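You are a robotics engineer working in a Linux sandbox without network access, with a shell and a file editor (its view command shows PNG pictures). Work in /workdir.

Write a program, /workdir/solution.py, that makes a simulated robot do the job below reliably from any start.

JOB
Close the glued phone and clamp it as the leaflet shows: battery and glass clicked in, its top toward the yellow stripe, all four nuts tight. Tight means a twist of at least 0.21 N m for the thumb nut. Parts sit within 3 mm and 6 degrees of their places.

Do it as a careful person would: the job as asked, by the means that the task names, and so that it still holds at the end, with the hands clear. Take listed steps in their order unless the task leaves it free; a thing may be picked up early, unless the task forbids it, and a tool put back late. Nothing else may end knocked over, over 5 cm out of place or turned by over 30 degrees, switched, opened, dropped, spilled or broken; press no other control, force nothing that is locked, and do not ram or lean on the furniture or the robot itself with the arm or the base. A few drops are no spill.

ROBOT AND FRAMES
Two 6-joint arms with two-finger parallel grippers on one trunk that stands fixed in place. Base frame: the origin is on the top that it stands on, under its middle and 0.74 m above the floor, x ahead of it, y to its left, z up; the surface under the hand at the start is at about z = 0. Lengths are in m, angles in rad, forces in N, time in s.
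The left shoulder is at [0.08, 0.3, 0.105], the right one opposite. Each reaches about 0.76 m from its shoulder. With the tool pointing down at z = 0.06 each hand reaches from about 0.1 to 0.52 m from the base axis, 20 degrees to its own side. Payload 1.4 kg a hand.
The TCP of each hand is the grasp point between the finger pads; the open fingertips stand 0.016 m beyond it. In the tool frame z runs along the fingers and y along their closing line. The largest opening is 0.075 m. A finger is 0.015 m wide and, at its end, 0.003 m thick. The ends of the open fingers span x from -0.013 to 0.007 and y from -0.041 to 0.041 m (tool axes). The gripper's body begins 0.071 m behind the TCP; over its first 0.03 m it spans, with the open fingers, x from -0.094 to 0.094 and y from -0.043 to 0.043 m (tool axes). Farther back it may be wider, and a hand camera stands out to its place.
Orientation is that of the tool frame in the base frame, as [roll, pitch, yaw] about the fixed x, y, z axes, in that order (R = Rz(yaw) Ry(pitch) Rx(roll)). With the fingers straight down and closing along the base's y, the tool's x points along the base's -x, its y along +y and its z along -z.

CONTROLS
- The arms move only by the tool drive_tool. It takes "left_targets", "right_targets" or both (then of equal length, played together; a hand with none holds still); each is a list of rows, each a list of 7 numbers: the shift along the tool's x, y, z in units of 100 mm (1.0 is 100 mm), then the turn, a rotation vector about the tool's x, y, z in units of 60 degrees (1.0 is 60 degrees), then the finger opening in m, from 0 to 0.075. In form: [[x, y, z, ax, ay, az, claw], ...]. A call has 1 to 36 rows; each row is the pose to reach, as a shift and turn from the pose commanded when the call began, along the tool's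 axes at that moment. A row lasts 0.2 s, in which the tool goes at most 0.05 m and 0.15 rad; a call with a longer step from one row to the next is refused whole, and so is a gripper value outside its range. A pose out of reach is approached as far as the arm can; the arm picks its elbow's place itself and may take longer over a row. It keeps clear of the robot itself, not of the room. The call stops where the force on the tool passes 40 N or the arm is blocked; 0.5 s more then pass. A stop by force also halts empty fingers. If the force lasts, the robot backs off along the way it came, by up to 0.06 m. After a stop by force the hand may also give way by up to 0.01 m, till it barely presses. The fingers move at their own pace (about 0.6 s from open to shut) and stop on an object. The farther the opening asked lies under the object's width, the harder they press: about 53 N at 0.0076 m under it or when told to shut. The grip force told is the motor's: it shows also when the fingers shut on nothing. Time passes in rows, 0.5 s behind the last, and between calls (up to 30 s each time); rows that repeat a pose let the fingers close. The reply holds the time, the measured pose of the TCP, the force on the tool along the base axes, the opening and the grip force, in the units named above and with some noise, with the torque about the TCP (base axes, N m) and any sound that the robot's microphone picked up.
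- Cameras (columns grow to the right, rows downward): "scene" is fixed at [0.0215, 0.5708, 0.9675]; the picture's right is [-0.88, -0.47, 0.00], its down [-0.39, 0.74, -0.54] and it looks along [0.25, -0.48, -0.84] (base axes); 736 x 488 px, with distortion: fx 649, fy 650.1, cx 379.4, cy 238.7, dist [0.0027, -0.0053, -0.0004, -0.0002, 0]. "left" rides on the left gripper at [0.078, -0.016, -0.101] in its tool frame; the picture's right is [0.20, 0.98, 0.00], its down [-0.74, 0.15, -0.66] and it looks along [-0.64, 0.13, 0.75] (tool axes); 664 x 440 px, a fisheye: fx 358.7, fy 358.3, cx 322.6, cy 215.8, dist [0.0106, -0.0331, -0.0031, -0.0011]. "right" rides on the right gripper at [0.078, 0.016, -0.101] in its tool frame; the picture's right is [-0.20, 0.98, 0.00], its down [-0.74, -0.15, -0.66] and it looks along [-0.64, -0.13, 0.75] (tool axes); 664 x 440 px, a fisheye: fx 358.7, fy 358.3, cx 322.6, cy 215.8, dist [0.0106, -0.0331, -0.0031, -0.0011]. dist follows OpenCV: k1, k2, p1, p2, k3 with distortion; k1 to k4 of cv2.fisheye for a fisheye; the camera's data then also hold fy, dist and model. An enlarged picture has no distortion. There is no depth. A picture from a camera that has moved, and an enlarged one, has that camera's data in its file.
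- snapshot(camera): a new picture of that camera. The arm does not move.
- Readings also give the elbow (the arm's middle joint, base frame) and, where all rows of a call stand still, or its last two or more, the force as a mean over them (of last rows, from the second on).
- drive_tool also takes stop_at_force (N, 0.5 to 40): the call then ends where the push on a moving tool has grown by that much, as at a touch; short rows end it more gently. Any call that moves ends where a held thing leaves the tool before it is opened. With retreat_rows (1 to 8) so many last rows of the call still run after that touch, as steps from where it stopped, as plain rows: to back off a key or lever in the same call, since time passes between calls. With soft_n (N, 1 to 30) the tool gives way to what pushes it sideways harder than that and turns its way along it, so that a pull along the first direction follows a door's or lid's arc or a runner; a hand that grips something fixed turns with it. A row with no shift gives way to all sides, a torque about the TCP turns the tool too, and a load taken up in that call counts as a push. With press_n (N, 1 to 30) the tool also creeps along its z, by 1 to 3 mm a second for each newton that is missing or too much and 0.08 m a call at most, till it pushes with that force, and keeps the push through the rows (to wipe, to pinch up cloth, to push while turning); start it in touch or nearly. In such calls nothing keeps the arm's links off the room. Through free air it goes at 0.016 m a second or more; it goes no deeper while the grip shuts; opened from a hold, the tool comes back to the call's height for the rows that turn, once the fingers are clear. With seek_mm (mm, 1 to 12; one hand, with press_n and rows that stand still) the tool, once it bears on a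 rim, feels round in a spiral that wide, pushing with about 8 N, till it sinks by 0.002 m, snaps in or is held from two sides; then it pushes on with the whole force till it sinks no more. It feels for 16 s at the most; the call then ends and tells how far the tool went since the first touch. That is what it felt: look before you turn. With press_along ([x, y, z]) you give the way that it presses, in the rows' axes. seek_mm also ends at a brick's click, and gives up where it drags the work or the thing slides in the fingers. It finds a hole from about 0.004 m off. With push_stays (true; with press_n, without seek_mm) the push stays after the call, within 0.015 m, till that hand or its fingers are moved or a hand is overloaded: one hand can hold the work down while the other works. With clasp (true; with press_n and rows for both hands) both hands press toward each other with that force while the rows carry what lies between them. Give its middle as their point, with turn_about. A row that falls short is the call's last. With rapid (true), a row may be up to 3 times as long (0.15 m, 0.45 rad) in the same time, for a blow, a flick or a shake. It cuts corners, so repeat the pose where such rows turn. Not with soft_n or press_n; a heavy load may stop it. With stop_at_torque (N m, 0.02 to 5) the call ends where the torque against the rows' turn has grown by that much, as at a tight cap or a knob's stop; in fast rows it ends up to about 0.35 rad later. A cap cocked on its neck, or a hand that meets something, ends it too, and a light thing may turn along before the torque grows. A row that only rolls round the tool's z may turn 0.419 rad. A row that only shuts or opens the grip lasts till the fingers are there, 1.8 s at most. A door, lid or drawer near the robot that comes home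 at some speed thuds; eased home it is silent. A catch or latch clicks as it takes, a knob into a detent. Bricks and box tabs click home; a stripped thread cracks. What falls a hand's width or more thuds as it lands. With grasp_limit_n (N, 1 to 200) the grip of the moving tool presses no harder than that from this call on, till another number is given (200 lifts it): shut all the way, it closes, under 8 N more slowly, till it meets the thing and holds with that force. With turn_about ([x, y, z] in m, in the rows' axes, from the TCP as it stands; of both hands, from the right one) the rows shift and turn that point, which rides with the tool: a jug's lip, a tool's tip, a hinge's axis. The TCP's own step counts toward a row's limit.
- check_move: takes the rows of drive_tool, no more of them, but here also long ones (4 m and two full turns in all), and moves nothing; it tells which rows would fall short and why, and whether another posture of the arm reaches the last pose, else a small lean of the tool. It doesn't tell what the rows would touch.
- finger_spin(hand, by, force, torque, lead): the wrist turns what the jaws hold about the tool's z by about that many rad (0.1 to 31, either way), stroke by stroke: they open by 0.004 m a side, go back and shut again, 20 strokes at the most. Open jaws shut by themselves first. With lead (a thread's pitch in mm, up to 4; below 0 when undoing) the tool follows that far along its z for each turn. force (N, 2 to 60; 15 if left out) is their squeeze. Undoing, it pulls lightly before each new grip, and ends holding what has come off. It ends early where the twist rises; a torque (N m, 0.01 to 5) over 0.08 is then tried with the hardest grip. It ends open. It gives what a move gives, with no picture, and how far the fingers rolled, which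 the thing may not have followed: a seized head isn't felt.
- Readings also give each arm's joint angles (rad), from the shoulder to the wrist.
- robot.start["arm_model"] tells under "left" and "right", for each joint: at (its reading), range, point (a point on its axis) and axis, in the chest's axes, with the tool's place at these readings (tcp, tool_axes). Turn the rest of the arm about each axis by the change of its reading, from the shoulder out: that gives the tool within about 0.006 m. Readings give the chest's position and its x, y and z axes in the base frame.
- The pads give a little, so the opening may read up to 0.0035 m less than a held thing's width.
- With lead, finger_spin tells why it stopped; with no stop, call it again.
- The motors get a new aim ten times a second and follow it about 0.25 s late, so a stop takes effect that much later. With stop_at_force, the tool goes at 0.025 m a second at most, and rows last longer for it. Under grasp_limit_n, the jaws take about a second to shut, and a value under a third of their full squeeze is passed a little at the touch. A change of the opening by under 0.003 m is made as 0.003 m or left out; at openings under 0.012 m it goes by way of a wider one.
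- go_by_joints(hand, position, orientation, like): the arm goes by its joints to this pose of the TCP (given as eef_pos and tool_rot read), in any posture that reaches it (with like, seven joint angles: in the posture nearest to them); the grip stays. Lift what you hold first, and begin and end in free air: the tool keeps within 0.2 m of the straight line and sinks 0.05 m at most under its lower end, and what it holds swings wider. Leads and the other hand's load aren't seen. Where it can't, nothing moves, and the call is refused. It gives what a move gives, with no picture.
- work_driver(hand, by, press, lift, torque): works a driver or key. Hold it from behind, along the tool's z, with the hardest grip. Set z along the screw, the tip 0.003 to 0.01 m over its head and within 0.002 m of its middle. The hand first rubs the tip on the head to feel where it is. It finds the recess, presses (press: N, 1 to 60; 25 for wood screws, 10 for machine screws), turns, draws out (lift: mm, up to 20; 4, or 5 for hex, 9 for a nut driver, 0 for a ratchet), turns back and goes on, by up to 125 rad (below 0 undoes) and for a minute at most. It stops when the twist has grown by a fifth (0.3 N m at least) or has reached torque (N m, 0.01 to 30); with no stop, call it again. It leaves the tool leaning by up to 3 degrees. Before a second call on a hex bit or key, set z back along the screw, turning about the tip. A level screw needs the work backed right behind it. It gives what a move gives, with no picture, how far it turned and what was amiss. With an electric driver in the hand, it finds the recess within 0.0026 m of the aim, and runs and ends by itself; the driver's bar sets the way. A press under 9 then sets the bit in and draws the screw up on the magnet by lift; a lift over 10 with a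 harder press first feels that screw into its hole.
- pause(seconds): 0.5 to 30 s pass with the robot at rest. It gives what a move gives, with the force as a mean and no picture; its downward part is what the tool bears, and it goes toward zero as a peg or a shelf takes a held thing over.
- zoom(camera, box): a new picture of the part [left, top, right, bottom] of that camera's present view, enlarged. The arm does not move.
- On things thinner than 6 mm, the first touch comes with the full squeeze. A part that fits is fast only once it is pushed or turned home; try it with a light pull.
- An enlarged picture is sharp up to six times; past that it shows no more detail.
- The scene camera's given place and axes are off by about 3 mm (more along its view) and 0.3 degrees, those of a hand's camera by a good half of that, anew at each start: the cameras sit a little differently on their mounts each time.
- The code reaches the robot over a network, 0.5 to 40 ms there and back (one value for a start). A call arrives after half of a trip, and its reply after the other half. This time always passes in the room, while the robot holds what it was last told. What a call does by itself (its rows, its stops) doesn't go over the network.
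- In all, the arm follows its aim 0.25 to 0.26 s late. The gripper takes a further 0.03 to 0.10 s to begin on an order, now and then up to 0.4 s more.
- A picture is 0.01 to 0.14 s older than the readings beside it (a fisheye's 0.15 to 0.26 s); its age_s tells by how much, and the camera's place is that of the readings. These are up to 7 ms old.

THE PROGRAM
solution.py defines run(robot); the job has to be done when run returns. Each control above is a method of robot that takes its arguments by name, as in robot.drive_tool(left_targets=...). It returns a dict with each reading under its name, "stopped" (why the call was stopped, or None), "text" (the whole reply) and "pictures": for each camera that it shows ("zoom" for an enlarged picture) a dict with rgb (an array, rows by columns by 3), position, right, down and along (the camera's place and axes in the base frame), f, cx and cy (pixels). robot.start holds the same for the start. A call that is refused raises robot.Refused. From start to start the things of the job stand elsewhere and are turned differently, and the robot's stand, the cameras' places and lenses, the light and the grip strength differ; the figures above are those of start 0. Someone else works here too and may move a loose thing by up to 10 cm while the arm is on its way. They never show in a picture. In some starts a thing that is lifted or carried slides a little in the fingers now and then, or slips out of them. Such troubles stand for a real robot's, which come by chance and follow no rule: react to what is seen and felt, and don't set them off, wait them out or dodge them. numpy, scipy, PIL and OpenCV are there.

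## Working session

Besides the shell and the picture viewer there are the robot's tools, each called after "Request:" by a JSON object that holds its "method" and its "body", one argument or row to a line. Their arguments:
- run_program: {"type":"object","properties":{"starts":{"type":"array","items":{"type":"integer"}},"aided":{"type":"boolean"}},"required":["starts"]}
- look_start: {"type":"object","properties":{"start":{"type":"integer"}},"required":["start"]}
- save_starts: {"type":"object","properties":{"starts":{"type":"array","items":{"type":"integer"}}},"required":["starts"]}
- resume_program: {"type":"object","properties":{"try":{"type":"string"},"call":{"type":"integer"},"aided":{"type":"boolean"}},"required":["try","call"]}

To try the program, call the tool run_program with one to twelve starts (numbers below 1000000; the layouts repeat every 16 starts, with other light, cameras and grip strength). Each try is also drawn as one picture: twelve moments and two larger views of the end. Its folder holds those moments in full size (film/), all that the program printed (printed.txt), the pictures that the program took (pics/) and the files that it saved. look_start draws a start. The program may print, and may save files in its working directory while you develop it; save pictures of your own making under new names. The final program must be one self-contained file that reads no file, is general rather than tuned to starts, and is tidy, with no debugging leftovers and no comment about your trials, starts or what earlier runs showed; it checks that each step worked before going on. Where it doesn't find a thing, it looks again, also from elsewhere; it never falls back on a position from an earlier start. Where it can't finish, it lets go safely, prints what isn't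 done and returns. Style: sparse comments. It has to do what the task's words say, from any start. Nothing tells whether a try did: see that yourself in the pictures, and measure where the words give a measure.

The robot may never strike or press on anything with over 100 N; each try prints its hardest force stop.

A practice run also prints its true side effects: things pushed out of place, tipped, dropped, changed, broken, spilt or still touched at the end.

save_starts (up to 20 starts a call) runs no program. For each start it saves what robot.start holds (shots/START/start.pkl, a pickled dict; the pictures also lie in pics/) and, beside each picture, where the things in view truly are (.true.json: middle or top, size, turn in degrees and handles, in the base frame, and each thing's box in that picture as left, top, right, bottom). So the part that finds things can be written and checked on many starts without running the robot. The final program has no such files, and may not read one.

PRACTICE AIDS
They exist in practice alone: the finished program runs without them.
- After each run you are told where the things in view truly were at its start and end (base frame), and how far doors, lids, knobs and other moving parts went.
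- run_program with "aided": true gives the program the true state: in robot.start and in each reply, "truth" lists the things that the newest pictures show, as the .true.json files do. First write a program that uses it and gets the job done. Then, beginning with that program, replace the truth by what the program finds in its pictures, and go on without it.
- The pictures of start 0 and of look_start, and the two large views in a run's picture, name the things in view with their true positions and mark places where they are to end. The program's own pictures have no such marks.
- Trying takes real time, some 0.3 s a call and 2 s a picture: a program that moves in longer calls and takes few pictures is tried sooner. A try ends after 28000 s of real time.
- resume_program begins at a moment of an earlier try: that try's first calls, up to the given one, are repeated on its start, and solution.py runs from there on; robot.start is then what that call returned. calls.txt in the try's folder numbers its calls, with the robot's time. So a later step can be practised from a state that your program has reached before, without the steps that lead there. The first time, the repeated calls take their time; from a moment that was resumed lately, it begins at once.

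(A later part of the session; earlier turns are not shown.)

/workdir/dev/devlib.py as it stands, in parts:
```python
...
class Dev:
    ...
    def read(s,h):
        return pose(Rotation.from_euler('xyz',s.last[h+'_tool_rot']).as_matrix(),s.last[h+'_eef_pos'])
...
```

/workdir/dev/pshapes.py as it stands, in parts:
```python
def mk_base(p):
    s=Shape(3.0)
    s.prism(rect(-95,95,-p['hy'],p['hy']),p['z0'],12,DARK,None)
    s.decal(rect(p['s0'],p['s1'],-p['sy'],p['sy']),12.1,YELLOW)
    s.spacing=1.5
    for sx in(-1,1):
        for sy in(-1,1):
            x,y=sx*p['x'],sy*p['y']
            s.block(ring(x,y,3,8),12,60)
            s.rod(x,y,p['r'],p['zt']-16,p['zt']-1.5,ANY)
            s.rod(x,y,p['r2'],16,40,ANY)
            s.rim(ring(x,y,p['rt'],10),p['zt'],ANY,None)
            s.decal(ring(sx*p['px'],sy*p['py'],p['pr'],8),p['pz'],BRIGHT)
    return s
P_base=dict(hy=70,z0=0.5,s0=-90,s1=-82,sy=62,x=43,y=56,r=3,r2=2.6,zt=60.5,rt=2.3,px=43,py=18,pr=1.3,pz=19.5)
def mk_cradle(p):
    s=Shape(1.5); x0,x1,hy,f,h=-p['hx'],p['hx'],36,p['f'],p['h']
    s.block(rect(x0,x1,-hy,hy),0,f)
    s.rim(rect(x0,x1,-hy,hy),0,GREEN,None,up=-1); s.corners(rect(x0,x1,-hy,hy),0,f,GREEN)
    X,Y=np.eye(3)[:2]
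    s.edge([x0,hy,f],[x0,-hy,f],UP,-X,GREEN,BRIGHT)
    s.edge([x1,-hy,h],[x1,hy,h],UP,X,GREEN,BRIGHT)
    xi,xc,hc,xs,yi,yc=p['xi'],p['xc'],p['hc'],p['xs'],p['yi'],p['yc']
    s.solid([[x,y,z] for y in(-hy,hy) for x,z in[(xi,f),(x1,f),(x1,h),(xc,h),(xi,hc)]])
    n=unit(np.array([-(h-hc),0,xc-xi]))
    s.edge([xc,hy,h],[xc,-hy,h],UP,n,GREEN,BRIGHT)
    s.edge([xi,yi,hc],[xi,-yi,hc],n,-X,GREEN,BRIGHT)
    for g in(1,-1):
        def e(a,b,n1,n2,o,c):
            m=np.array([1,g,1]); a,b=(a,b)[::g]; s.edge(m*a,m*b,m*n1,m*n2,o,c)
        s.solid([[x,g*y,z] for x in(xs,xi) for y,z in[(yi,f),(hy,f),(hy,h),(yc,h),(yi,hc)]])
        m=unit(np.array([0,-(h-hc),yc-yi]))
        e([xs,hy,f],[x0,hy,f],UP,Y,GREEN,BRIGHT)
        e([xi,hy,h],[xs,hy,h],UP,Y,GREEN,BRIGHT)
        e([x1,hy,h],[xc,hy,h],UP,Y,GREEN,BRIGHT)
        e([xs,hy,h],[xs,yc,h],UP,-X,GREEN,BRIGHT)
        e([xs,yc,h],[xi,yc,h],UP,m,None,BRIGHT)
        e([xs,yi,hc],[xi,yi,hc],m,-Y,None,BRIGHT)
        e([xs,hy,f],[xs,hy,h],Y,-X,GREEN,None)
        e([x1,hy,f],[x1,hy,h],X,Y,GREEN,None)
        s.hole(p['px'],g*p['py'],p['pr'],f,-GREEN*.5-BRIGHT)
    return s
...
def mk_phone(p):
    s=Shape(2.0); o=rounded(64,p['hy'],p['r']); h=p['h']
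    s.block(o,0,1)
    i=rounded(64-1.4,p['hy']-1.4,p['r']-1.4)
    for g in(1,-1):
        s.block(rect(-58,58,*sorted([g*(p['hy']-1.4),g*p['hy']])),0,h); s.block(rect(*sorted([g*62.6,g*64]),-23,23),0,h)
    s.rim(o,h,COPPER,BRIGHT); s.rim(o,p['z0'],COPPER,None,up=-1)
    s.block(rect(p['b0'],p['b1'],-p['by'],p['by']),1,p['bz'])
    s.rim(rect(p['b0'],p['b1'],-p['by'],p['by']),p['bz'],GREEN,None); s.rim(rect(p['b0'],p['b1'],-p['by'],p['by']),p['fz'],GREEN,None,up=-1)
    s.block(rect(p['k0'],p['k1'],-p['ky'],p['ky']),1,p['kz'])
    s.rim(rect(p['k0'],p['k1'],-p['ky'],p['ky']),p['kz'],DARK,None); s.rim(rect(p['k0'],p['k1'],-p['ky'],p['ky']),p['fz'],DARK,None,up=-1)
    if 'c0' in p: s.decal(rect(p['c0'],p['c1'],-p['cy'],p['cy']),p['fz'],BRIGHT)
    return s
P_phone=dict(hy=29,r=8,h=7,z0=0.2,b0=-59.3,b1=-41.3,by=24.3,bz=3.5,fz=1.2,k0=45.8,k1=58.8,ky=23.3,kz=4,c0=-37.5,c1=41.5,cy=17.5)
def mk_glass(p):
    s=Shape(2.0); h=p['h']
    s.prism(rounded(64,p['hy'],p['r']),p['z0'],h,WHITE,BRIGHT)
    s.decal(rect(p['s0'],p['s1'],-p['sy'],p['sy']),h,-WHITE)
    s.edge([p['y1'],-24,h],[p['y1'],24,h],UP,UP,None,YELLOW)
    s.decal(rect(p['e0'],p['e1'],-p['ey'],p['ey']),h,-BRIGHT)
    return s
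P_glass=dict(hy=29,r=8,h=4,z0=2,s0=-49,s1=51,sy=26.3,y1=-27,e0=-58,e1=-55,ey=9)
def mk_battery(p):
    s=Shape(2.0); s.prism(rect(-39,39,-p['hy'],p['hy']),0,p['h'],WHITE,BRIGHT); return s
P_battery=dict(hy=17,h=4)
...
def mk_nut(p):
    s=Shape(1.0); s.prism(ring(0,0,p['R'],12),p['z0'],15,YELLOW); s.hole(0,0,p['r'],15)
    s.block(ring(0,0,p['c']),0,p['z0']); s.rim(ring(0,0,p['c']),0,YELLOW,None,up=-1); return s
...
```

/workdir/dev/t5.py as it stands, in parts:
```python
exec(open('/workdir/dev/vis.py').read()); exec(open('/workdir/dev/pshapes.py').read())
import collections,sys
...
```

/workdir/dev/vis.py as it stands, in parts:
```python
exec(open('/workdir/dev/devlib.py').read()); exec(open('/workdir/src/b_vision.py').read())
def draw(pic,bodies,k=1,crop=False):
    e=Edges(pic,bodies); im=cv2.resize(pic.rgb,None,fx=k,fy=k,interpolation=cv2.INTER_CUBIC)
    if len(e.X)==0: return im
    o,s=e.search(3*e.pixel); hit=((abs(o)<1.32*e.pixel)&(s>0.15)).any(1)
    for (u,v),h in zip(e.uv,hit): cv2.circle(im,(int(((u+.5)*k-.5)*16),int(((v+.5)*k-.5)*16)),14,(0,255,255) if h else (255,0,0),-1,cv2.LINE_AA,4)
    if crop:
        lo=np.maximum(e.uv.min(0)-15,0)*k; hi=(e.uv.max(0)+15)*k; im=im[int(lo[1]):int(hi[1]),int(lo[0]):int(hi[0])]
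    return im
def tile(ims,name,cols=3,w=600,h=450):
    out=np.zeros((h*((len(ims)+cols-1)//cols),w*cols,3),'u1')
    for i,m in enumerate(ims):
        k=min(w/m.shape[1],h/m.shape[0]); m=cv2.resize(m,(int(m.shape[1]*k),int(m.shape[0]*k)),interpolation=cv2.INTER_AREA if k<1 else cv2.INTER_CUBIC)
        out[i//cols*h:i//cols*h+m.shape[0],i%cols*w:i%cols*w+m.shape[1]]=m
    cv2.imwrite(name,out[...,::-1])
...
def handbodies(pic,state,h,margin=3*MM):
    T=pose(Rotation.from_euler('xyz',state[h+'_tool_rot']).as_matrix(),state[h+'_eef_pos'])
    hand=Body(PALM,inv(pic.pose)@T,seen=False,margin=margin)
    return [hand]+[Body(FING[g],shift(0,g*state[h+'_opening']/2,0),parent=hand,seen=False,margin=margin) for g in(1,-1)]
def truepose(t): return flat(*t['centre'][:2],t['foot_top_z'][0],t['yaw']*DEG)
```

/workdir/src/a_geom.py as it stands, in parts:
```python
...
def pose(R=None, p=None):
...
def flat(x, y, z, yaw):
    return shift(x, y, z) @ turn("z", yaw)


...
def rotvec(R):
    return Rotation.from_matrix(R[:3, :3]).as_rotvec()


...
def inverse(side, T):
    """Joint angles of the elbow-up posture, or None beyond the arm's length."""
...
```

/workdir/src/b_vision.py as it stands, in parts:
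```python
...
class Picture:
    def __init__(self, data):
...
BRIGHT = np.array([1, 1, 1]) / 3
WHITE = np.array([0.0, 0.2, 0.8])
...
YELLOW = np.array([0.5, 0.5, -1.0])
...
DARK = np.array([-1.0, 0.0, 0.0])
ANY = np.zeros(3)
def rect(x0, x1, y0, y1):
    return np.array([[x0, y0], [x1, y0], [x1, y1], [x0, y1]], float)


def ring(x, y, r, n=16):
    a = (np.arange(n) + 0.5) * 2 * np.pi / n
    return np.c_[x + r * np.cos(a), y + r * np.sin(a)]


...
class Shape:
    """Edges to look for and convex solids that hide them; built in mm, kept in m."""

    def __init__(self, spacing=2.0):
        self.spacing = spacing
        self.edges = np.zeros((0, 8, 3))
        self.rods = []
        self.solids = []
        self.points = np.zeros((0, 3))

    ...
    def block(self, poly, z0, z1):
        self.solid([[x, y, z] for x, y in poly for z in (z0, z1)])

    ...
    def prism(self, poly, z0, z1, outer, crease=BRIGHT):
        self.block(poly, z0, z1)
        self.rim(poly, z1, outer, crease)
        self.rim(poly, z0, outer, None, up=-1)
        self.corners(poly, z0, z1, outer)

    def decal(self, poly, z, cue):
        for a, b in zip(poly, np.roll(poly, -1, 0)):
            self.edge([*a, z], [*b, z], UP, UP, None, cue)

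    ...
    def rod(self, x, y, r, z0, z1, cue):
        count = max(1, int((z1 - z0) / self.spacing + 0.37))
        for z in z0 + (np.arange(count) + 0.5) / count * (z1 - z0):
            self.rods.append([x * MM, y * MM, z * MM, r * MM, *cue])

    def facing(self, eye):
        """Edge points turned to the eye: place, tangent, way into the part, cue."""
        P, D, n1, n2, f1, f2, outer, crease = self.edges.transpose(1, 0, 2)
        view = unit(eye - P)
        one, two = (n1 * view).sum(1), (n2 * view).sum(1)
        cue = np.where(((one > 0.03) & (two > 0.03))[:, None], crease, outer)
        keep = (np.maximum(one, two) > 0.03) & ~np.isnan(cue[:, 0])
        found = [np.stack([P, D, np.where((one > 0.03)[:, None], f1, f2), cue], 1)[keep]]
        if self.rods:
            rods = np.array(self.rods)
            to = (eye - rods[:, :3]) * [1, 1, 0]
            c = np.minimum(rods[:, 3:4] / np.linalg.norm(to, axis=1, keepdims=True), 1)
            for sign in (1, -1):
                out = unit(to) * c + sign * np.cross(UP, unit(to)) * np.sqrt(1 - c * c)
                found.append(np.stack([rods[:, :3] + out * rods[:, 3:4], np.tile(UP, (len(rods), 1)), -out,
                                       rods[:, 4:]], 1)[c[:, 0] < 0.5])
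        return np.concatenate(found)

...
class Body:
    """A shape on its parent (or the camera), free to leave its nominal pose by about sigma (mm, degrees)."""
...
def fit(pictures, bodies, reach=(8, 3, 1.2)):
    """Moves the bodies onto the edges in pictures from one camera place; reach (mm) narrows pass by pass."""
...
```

View /workdir/pics/a.png

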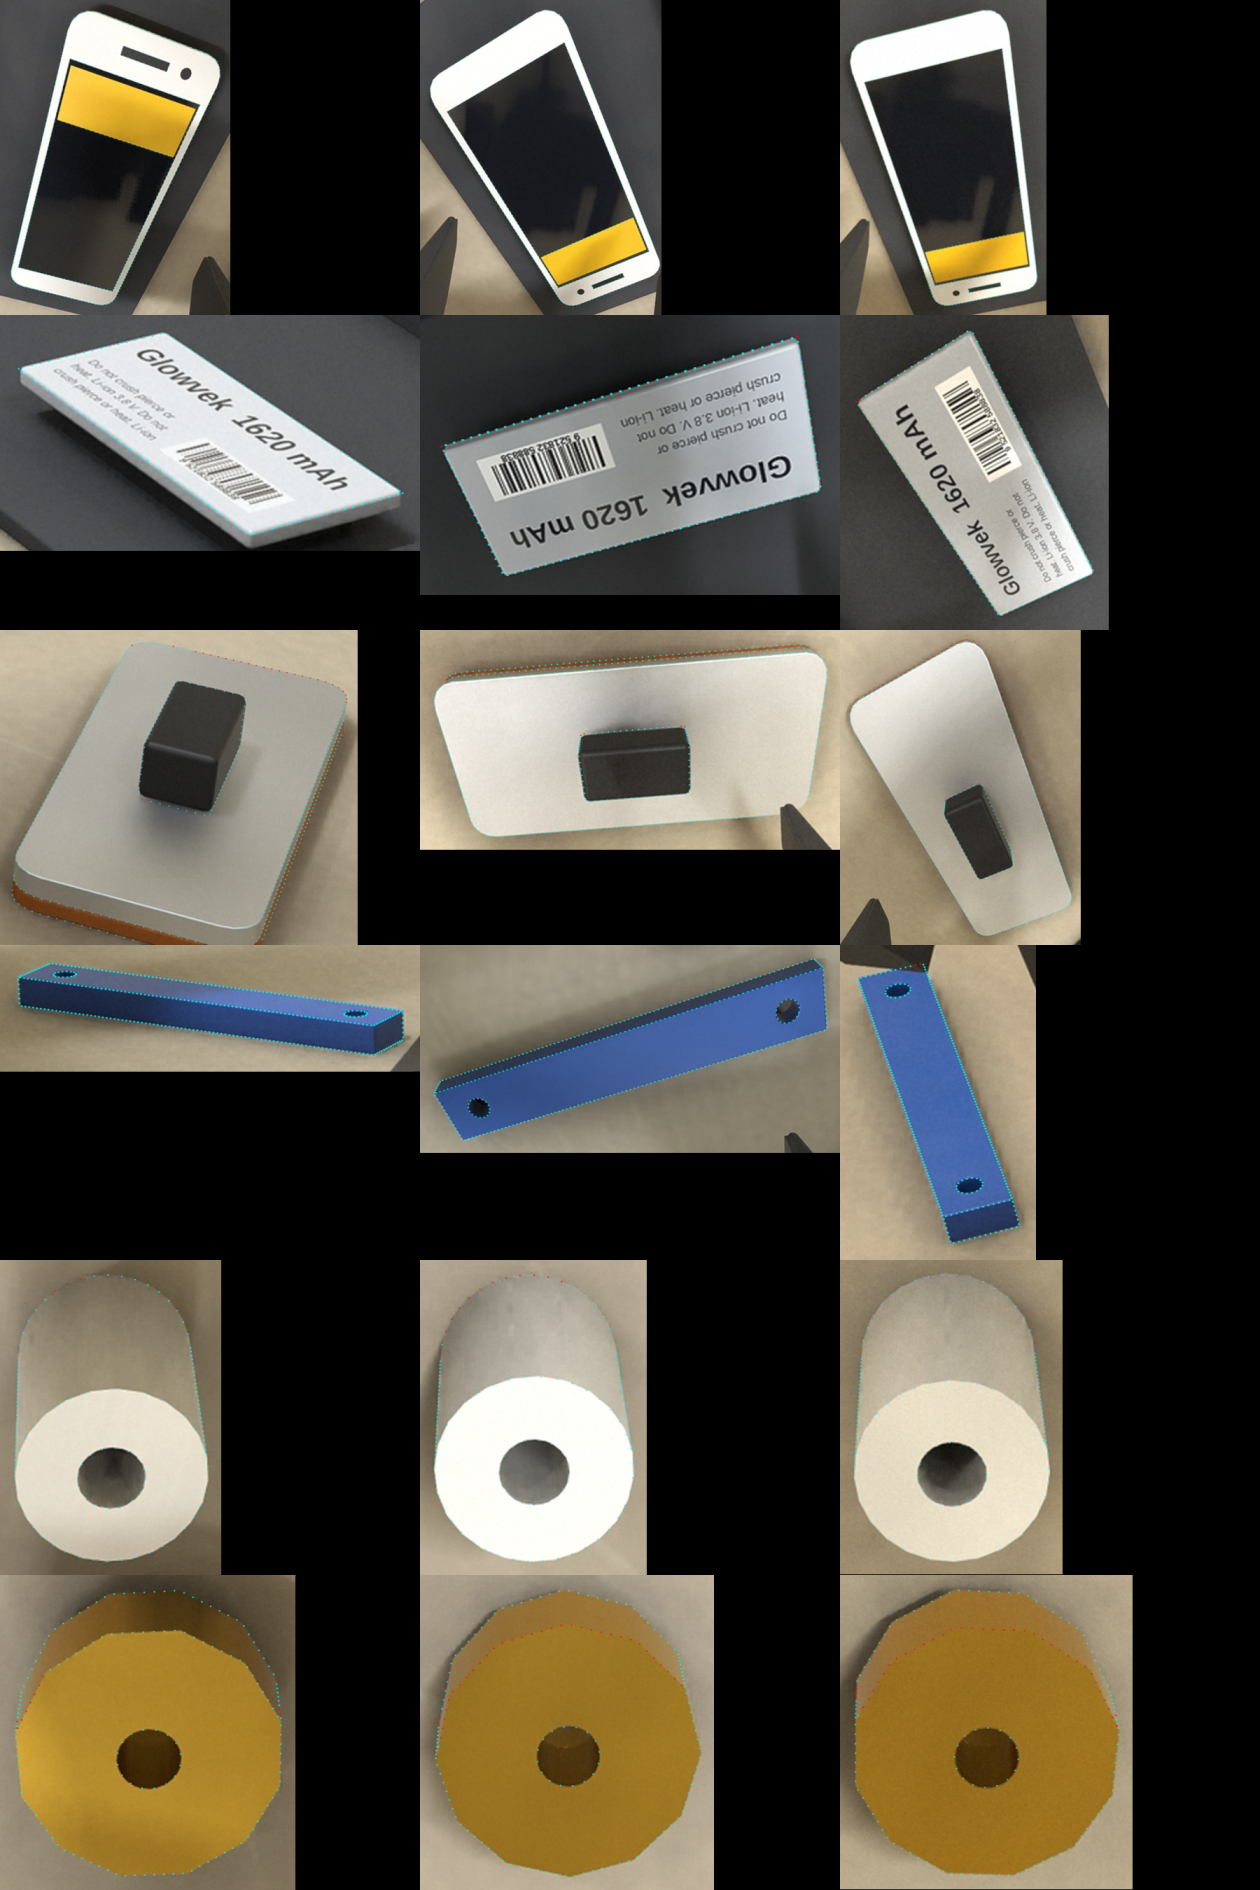

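```bash
cd /workdir; python3 - <<'E'
s=open('src/b_vision.py').read()
s=s.replace("""    def __init__(self, spacing=2.0):
        self.spacing = spacing
""","""    def __init__(self, spacing=2.0, graze=0.08):
        self.spacing, self.graze = spacing, graze
""")
s=s.replace("""        cue = np.where(((one > 0.03) & (two > 0.03))[:, None], crease, outer)
        keep = (np.maximum(one, two) > 0.03) & ~np.isnan(cue[:, 0])
        found = [np.stack([P, D, np.where((one > 0.03)[:, None], f1, f2), cue], 1)[keep]]
""","""        cue = np.where(((one > 0) & (two > 0))[:, None], crease, outer)
        keep = (np.maximum(one, two) > self.graze) & ~np.isnan(cue[:, 0])
        keep &= (np.minimum(one, two) <= 0) | (np.minimum(one, two) > self.graze)
        found = [np.stack([P, D, np.where((one > 0)[:, None], f1, f2), cue], 1)[keep]]
""")
open('src/b_vision.py','w').write(s)
s=open('dev/pshapes.py').read()
a=s.index('def mk_base'); b=s.index('def mk_cradle')
s=s[:a]+'''def mk_base(p):
    s=Shape(3.0,0.4)
    s.prism(rect(-95,95,-p['hy'],p['hy']),p['z0'],12,DARK,None)
    s.decal(rect(p['s0'],p['s1'],-p['sy'],p['sy']),p['sz'],YELLOW)
    s.spacing=1.5
    for sx in(-1,1):
        for sy in(-1,1):
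            x,y=sx*p['x'],sy*p['y']
            s.block(ring(x,y,2.5,8),12,58)
            s.rod(x,y,p['r'],46,58,ANY)
            s.rod(x,y,p['r2'],16,40,ANY)
            s.decal(ring(x,y,p['rt'],10),p['zt'],ANY)
            s.decal(ring(sx*p['px'],sy*p['py'],p['pr'],8),p['pz'],BRIGHT)
    return s
P_base=dict(hy=70,z0=0.5,s0=-90,s1=-82,sy=60,sz=12.1,x=42,y=55,r=3,r2=2.5,zt=60.5,rt=2.2,px=42.7,py=18,pr=1.3,pz=19.5)
'''+s[b:]
s=s.replace("s.prism(rect(-39,39,-p['hy'],p['hy']),0,p['h'],WHITE,BRIGHT)","s.prism(rect(-39,39,-p['hy'],p['hy']),0,p['h'],WHITE,None)")
s=s.replace("p['z0'],h,WHITE,BRIGHT)","p['z0'],4,WHITE,None)").replace("s=Shape(2.0); h=p['h']\n    s.prism(rounded","s=Shape(2.0); h=4\n    s.prism(rounded")
s=s.replace("s0=-49,s1=51,sy=26.3,y1=-27,e0=-58,e1=-55","s0=-48,s1=52,sy=26,y1=-26,e0=-57.5,e1=-54.5")
s=s.replace("p['z0'],15,YELLOW)","p['z0'],15,YELLOW,YELLOW)")
s=s.replace("bz=3.5,fz=1.2,k0=45.8,k1=58.8,ky=23.3,kz=4","bz=4.5,fz=1.5,k0=45.5,k1=58.5,ky=23.3,kz=4.5").replace("b0=-59.3,b1=-41.3,by=24.3","b0=-59.5,b1=-41.5,by=24.3")
s=s.replace("    if 'c0' in p:","    if 0:")
open('dev/pshapes.py','w').write(s)
E
python3 dev/t5.py glass battery nut phone base | grep -v ';'
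cat > dev/t6.py <<'E'
exec(open('/workdir/dev/vis.py').read()); exec(open('/workdir/dev/pshapes.py').read())
d=json.load(open('runs/003_start14/pics/007_zoom.json')); d['rgb']=cv2.imread('runs/003_start14/pics/007_zoom.png')[...,::-1].copy()
pic=Picture(d); b=Body(mk_base(P_base),inv(pic.pose)@flat(.372,.115,0,85*DEG),[4,4,4,.3,.3,1]); fit([pic],[b]); print(b.support)
im=draw(pic,[b],4); im2=cv2.resize(cv2.imread('runs/003_start14/pics/008_zoom.png')[60:300,270:640,::-1],None,fx=3,fy=3,interpolation=cv2.INTER_CUBIC)
tile([im[100:1800,300:2800],im[900:1500,1200:2100],im[100:700,1300:2100],im2],'pics/a.png',2,900,620)
E
python3 dev/t6.py
```

```text
{'hy': 29.0, 'r': 7.72, 'h': 4.0, 'z0': 2.33, 's0': -48.03, 's1': 51.97, 'sy': 25.96, 'y1': -25.93, 'e0': -57.56, 'e1': -54.63, 'ey': 8.97} [1.0, 1.0, 1.0, 1.0, 1.0, 1.0, 1.0]
{'hy': 16.93, 'h': 3.04} [1.0, 1.0, 1.0, 1.0, 1.0, 1.0, 1.0, 1.0, 0.87, 1.0, 1.0, 1.0]
{'R': 14.12, 'z0': 4.86, 'r': 3.39, 'c': 8.0} [0.88, 0.95, 1.0, 0.99, 0.86, 0.96, 1.0, 0.94, 0.96, 0.98]
{'hy': 28.96, 'r': 7.94, 'h': 7.99, 'z0': 2.02, 'b0': -59.44, 'b1': -41.72, 'by': 24.1, 'bz': 5.46, 'fz': 2.95, 'k0': 45.17, 'k1': 58.31, 'ky': 23.12, 'kz': 5.69, 'c0': -37.5, 'c1': 41.5, 'cy': 17.5} [0.75, 0.97, 0.97, 0.98, 1.0, 0.87, 0.91, 0.9, 0.99, 0.96, 0.98, 0.92]
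{'hy': 69.94, 'z0': 0.5, 's0': -90.2, 's1': -82.03, 'sy': 60.15, 'sz': 12.94, 'x': 42.05, 'y': 55.08, 'r': 2.95, 'r2': 2.72, 'zt': 57.62, 'rt': 2.11, 'px': 42.77, 'py': 18.02, 'pr': 1.37, 'pz': 19.96} [0.92, 0.97, 0.99, 0.99, 0.97, 0.95, 0.94, 0.99, 0.96, 0.94]
0.8469808025359769
```

View /workdir/pics/a.png

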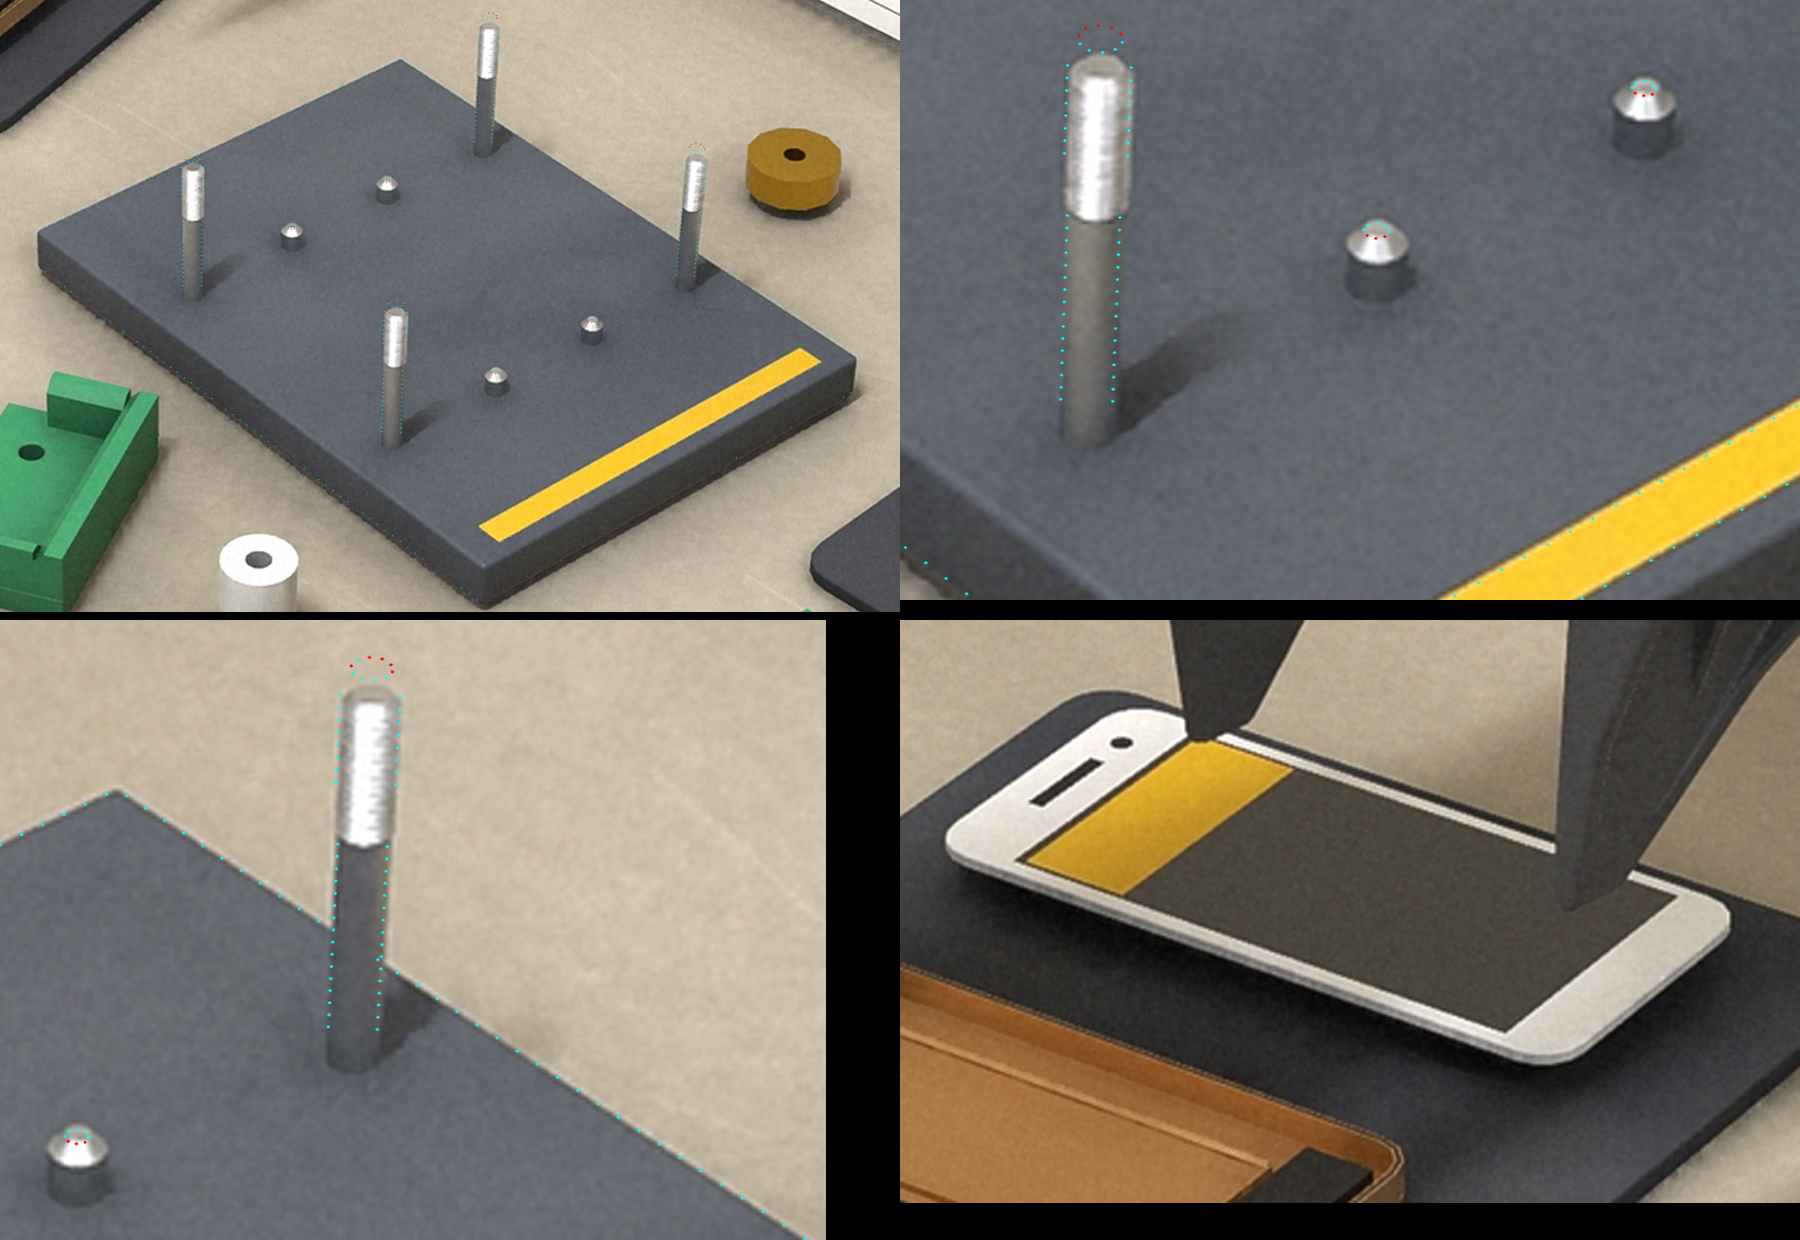

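```bash
cd /workdir; python3 - <<'E'
s=open('dev/pshapes.py').read()
s=s.replace("p['z0'],12,DARK,None)","p['z0'],p['h'],DARK,None)").replace("-p['sy'],p['sy']),p['sz'],YELLOW)","-p['sy'],p['sy']),15.1,YELLOW)")
s=s.replace("ring(x,y,2.5,8),12,58)","ring(x,y,2.5,8),15,60)").replace("p['r'],46,58","p['r'],46,59").replace("p['r2'],16,40","p['r2'],20,43")
s=s.replace("P_base=dict(hy=70,z0=0.5,s0=-90,s1=-82,sy=60,sz=12.1,x=42,y=55,r=3,r2=2.5,zt=60.5,rt=2.2,px=42.7,py=18,pr=1.3,pz=19.5)","P_base=dict(hy=70,z0=0.5,s0=-90,s1=-82,sy=60,h=14.5,x=42,y=55,r=3,r2=2.7,zt=60.5,rt=2.2,px=42.7,py=18,pr=1.4,pz=22.5)")
open('dev/pshapes.py','w').write(s)
E
python3 dev/t5.py base | grep -v ';'; python3 dev/t6.py
cat > dev/t7.py <<'E'
exec(open('/workdir/dev/vis.py').read()); exec(open('/workdir/dev/pshapes.py').read())
sh=mk_base(P_base); out={}
np.set_printoptions(precision=2,suppress=True,linewidth=200)
for s in (12,13,14,8,10,6,28,29):
    st,log=pickle.load(open(f'runs/005_start{s}/log.pkl','rb'))
    B=truepose([t for t in st['truth'] if t['name']=='clamp base'][0])
    for h in('left','right'):
        O=[]; last=np.zeros(6); prevq=None
        for i,l in enumerate(log):
            if l['name']=='snapshot' and l['args']['camera']==h:
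                pic=Picture(l['r']['pictures'][h]); ex=handbodies(pic,l['state'],h)
                T=pic.pose@ex[0].pose; best=None
                for tr in range(12):
                    w=Body(None,ex[0].pose,[8,8,8,3,3,3]); b=Body(sh,inv(T)@B,parent=w)
                    if tr: w.delta=np.random.randn(6)*w.sigma*0.6
                    fit([pic],[w,b]+ex,(20,10,4,1.5,1.2))
                    if best is None or b.matched>best[1].matched: best=(w,b)
                    if b.support>0.85: break
                w,b=best
                Tt=B@inv(b.pose)@ex[0].pose
                O.append((T,Tt,b.support,np.sqrt(np.diag(w.cov)),l['cmd'][h],inv(T)@pic.pose,l['state'][h+'_wrist_force'],l['state'][h+'_wrist_torque']))
                if s in(13,): print(h,round(b.support,2),'q',inverse(h,T),'dp',(Tt[:3,3]-T[:3,3])*1e3,'dr',rotvec(Tt@inv(T))/DEG,'dq',(inverse(h,Tt)-inverse(h,T))/DEG)
        out[s,h]=O; print(s,h,np.array([o[2] for o in O]))
pickle.dump(out,open('dev/cal.pkl','wb'))
E
python3 dev/t7.py
```

```text
{'hy': 69.93, 'z0': -0.27, 's0': -90.21, 's1': -82.04, 'sy': 60.15, 'h': 14.2, 'x': 42.05, 'y': 55.08, 'r': 2.94, 'r2': 2.71, 'zt': 59.73, 'rt': 2.15, 'px': 42.78, 'py': 18.02, 'pr': 1.37, 'pz': 22.15} [0.92, 0.97, 0.99, 0.99, 0.97, 0.96, 0.94, 0.53, 0.99, 0.97, 0.94]
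0.9753216525647164
12 left [0.93 0.93 0.91 0.97 0.97 0.93 0.99 0.95 0.95 0.95 0.98 0.95 0.91 0.9  0.82 0.87]
12 right [0.85 0.87 0.92 0.87 0.9  0.97 0.93 0.92 0.91 0.88 0.92 0.94 0.9  0.88 0.87 0.85]
left 0.93 q [-0.71  0.55  1.21  1.26  0.01 -1.49] dp [3.38 4.43 2.56] dr [0.1  0.11 0.13] dq [ 0.75  0.11 -0.77  0.82  0.07  0.62]
left 0.9 q [-0.58  0.4   1.37  1.27  0.02 -0.72] dp [-1.93 -6.75  1.34] dr [-0.24  0.55  1.36] dq [-0.72  0.63 -1.12  0.76  0.3  -2.12]
left 0.92 q [-0.67  0.23  1.61  1.06  0.03 -0.48] dp [-3.73 -1.75  2.43] dr [-0.07  0.23  0.18] dq [-0.51 -0.32 -0.15  0.58  0.02 -0.72]
left 0.94 q [-0.77  0.54  1.19  1.24  0.01 -0.02] dp [-4.83  0.91  1.65] dr [-0.57  0.54  1.12] dq [-0.01 -1.09  1.3  -0.24  0.57 -1.25]
left 0.95 q [-0.89  0.49  1.28  1.3  -0.    0.09] dp [ 0.41 -0.09 -2.46] dr [0.04 0.52 1.49] dq [ 0.32  0.46 -0.1  -0.    0.3  -1.2 ]
left 0.92 q [-0.84  0.64  1.    1.32 -0.01  0.81] dp [-9.1   2.44 -0.37] dr [-0.11  0.74  1.4 ] dq [-0.43 -1.63  2.63 -0.59  0.29 -1.92]
left 0.97 q [-0.91  0.22  1.59  0.99 -0.03  1.24] dp [-3.71  2.92 -0.47] dr [0.2  0.54 0.29] dq [-0.08 -0.52  0.56  0.47  0.17 -0.45]
left 0.93 q [-0.9   0.36  1.26  1.51 -0.    1.59] dp [-3.43  1.98  0.85] dr [-0.42 -0.35  0.34] dq [-0.25 -1.38  1.7  -0.87 -0.03 -0.58]
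left 0.96 q [-1.01  0.28  1.5   1.01 -0.06  1.63] dp [-2.59  4.41 -0.88] dr [0.22 0.24 0.12] dq [ 0.04 -0.85  1.16  0.01  0.05 -0.11]
left 0.97 q [-1.01  0.17  1.55  1.1  -0.06  1.43] dp [-2.24  1.58 -1.68] dr [ 0.24  0.02 -0.48] dq [-0.16 -0.51  0.95 -0.24  0.    0.34]
left 0.95 q [-0.86  0.55  1.2   1.2  -0.01  0.83] dp [-6.53  1.54  0.47] dr [ 0.21 -0.12 -1.29] dq [-0.62 -1.53  2.27 -0.67 -0.1   0.7 ]
left 0.97 q [-0.78  0.48  1.29  1.2   0.    0.34] dp [-5.3  -1.57  1.17] dr [ 0.1   0.06 -1.58] dq [-0.75 -0.62  0.66  0.08  0.11  0.83]
left 0.96 q [-0.71  0.33  1.4   1.18  0.02  0.07] dp [-5.   -2.57 -0.36] dr [ 0.6   0.22 -1.25] dq [-0.96  0.07 -0.04  0.53 -0.24  0.35]
left 0.9 q [-0.68  0.35  1.26  1.37  0.02 -0.4 ] dp [-5.6  -2.9   1.39] dr [-0.02  0.02 -1.24] dq [-0.94 -0.43  0.26  0.18  0.07  0.3 ]
left 0.9 q [-0.66  0.34  1.37  1.39  0.01 -0.71] dp [-3.48 -4.18  2.23] dr [-0.51  0.07 -1.27] dq [-0.75 -0.08 -0.37  0.2   0.46  0.5 ]
left 0.89 q [-0.84  0.52  1.2   1.35  0.01 -0.76] dp [-3.3  -0.88  1.17] dr [-0.1   0.25  0.19] dq [-0.32 -0.31  0.24  0.16  0.22 -0.52]
13 left [0.93 0.9  0.92 0.94 0.95 0.92 0.97 0.93 0.96 0.97 0.95 0.97 0.96 0.9  0.9  0.89]
right 0.94 q [ 0.82  0.56  1.06  1.5  -0.01  1.57] dp [ 0.59  1.98 -5.36] dr [-1.42 -1.86  3.61] dq [ 1.04  0.82 -0.43 -0.64  2.26 -2.62]
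right 0.94 q [ 0.74  0.54  1.15  1.39 -0.01  1.3 ] dp [ 0.3   2.69 -5.46] dr [-1.95 -1.59  3.27] dq [ 1.28  1.25 -1.09 -0.02  2.38 -2.15]
right 0.88 q [ 0.83  0.47  1.23  1.05 -0.01  0.69] dp [ 4.13  1.37 -4.01] dr [-2.12 -2.26  1.93] dq [ 0.79  1.2  -1.18  0.04  2.43 -2.23]
right 0.91 q [ 0.78  0.54  1.11  1.38 -0.01  0.12] dp [ 0.92  4.32 -2.95] dr [-1.61 -2.21  2.95] dq [ 1.61  0.49 -0.13 -0.77  2.54 -1.63]
right 0.81 q [ 1.    0.49  1.21  1.18  0.03 -0.1 ] dp [ 3.31  2.39 -2.67] dr [-1.67 -2.12  2.82] dq [ 0.9   0.99 -0.75 -0.09  2.1  -2.55]
right 0.83 q [ 1.02  0.37  1.39  1.07  0.05 -0.44] dp [ 3.13  4.49 -1.61] dr [-1.81 -2.2   2.51] dq [ 1.08  1.33 -1.19  0.14  2.25 -2.22]
right 0.94 q [ 0.99  0.36  1.38  1.05  0.04 -0.88] dp [-1.04  4.06 -3.44] dr [-1.73 -2.33  2.69] dq [ 1.45  0.26  0.92 -1.11  2.3  -2.15]
right 0.98 q [ 0.92  0.55  1.14  1.18  0.02 -1.04] dp [-1.16  5.29 -0.29] dr [-1.23 -2.91  2.73] dq [ 1.57 -0.56  1.63 -1.88  2.65 -1.94]
right 0.95 q [ 0.95  0.65  0.9   1.28  0.03 -1.05] dp [ 1.89  3.92 -1.59] dr [-1.34 -2.83  2.38] dq [ 1.04 -0.37  1.7  -1.96  2.5  -2.26]
right 0.94 q [ 0.93  0.55  1.13  1.29  0.02 -0.94] dp [ 0.78  5.98 -5.1 ] dr [-1.83 -2.13  3.54] dq [ 1.47  0.74  0.48 -1.09  2.42 -2.51]
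right 0.9 q [ 0.99  0.47  1.3   1.31  0.01 -0.78] dp [ 3.51  4.59 -2.27] dr [-1.16 -2.21  3.82] dq [ 1.16  0.51  0.11 -0.95  2.3  -2.81]
right 0.9 q [ 0.89  0.51  1.02  1.37  0.01 -0.33] dp [ 0.82  5.18 -2.3 ] dr [-1.79 -2.48  3.52] dq [ 1.63  0.51  0.02 -0.74  2.51 -2.57]
right 0.95 q [ 0.82  0.84  0.7   1.48 -0.   -0.08] dp [ 0.3   4.56 -3.41] dr [-1.71 -2.21  4.04] dq [ 1.56  0.47  0.03 -0.77  2.46 -2.8 ]
right 0.91 q [ 0.79  0.66  1.02  1.45 -0.    0.42] dp [ 2.01  3.38 -4.45] dr [-1.49 -1.9   4.29] dq [ 1.43  1.   -0.81 -0.5   2.38 -2.88]
right 0.91 q [0.93 0.45 1.3  1.02 0.01 0.78] dp [ 3.6   1.73 -4.45] dr [-2.23 -2.35  2.63] dq [ 0.84  1.5  -1.58  0.38  2.35 -2.83]
right 0.95 q [ 0.72  0.49  1.04  1.48 -0.01  1.48] dp [ 0.39  2.46 -4.78] dr [-2.06 -2.24  3.7 ] dq [ 1.33  0.77 -0.53 -0.56  2.69 -2.76]
13 right [0.94 0.94 0.88 0.91 0.81 0.83 0.94 0.98 0.95 0.94 0.9  0.9  0.95 0.91 0.91 0.95]
14 left [0.95 0.89 0.89 0.9  0.92 0.88 0.97 0.94 0.99 0.96 0.93 0.93 0.95 0.91 0.91 0.92]
14 right [0.93 0.91 0.12 0.92 0.94 0.86 0.3  0.36 0.39 0.84 0.84 0.88 0.28 0.27 0.94 0.95]
8 left [0.95 0.95 0.97 0.97 0.97 0.95 0.94 0.97 0.91 0.91 0.92 0.95 0.96 0.97 0.98 0.89]
8 right [0.94 0.97 0.96 0.94 0.95 0.91 0.97 0.96 0.9  0.95 0.96 0.93 0.93 0.91 0.95 0.97]
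10 left [0.91 0.92 0.93 0.89 0.88 0.91 0.93 0.93 0.96 0.99 0.95 0.89 0.93 0.9  0.9  0.88]
10 right [0.61 0.92 0.93 0.89 0.9  0.88 0.89 0.92 0.97 0.94 0.91 0.86 0.91 0.91 0.91 0.93]
6 left [0.97 0.95 0.91 0.94 0.96 0.98 0.97 0.96 0.96 0.97 0.97 0.94 0.97 0.94 0.92 0.92]
6 right [0.87 0.86 0.89 0.91 0.9  0.94 0.93 0.9  0.92 0.93 0.9  0.87 0.86 0.88 0.86 0.9 ]
28 left [0.9  0.87 0.89 0.92 0.95 0.91 0.96 0.89 0.96 0.95 0.96 0.9  0.92 0.9  0.89 0.89]
28 right [0.81 0.82 0.84 0.87 0.94 0.96 0.95 0.93 0.94 0.88 0.96 0.92 0.94 0.86 0.8  0.86]
29 left [0.92 0.92 0.9  0.94 0.93 0.96 0.98 0.94 0.94 0.98 0.94 0.98 0.96 0.94 0.94 0.89]
29 right [0.93 0.92 0.87 0.87 0.78 0.85 0.92 0.96 0.95 0.95 0.89 0.86 0.94 0.88 0.87 0.96]
```

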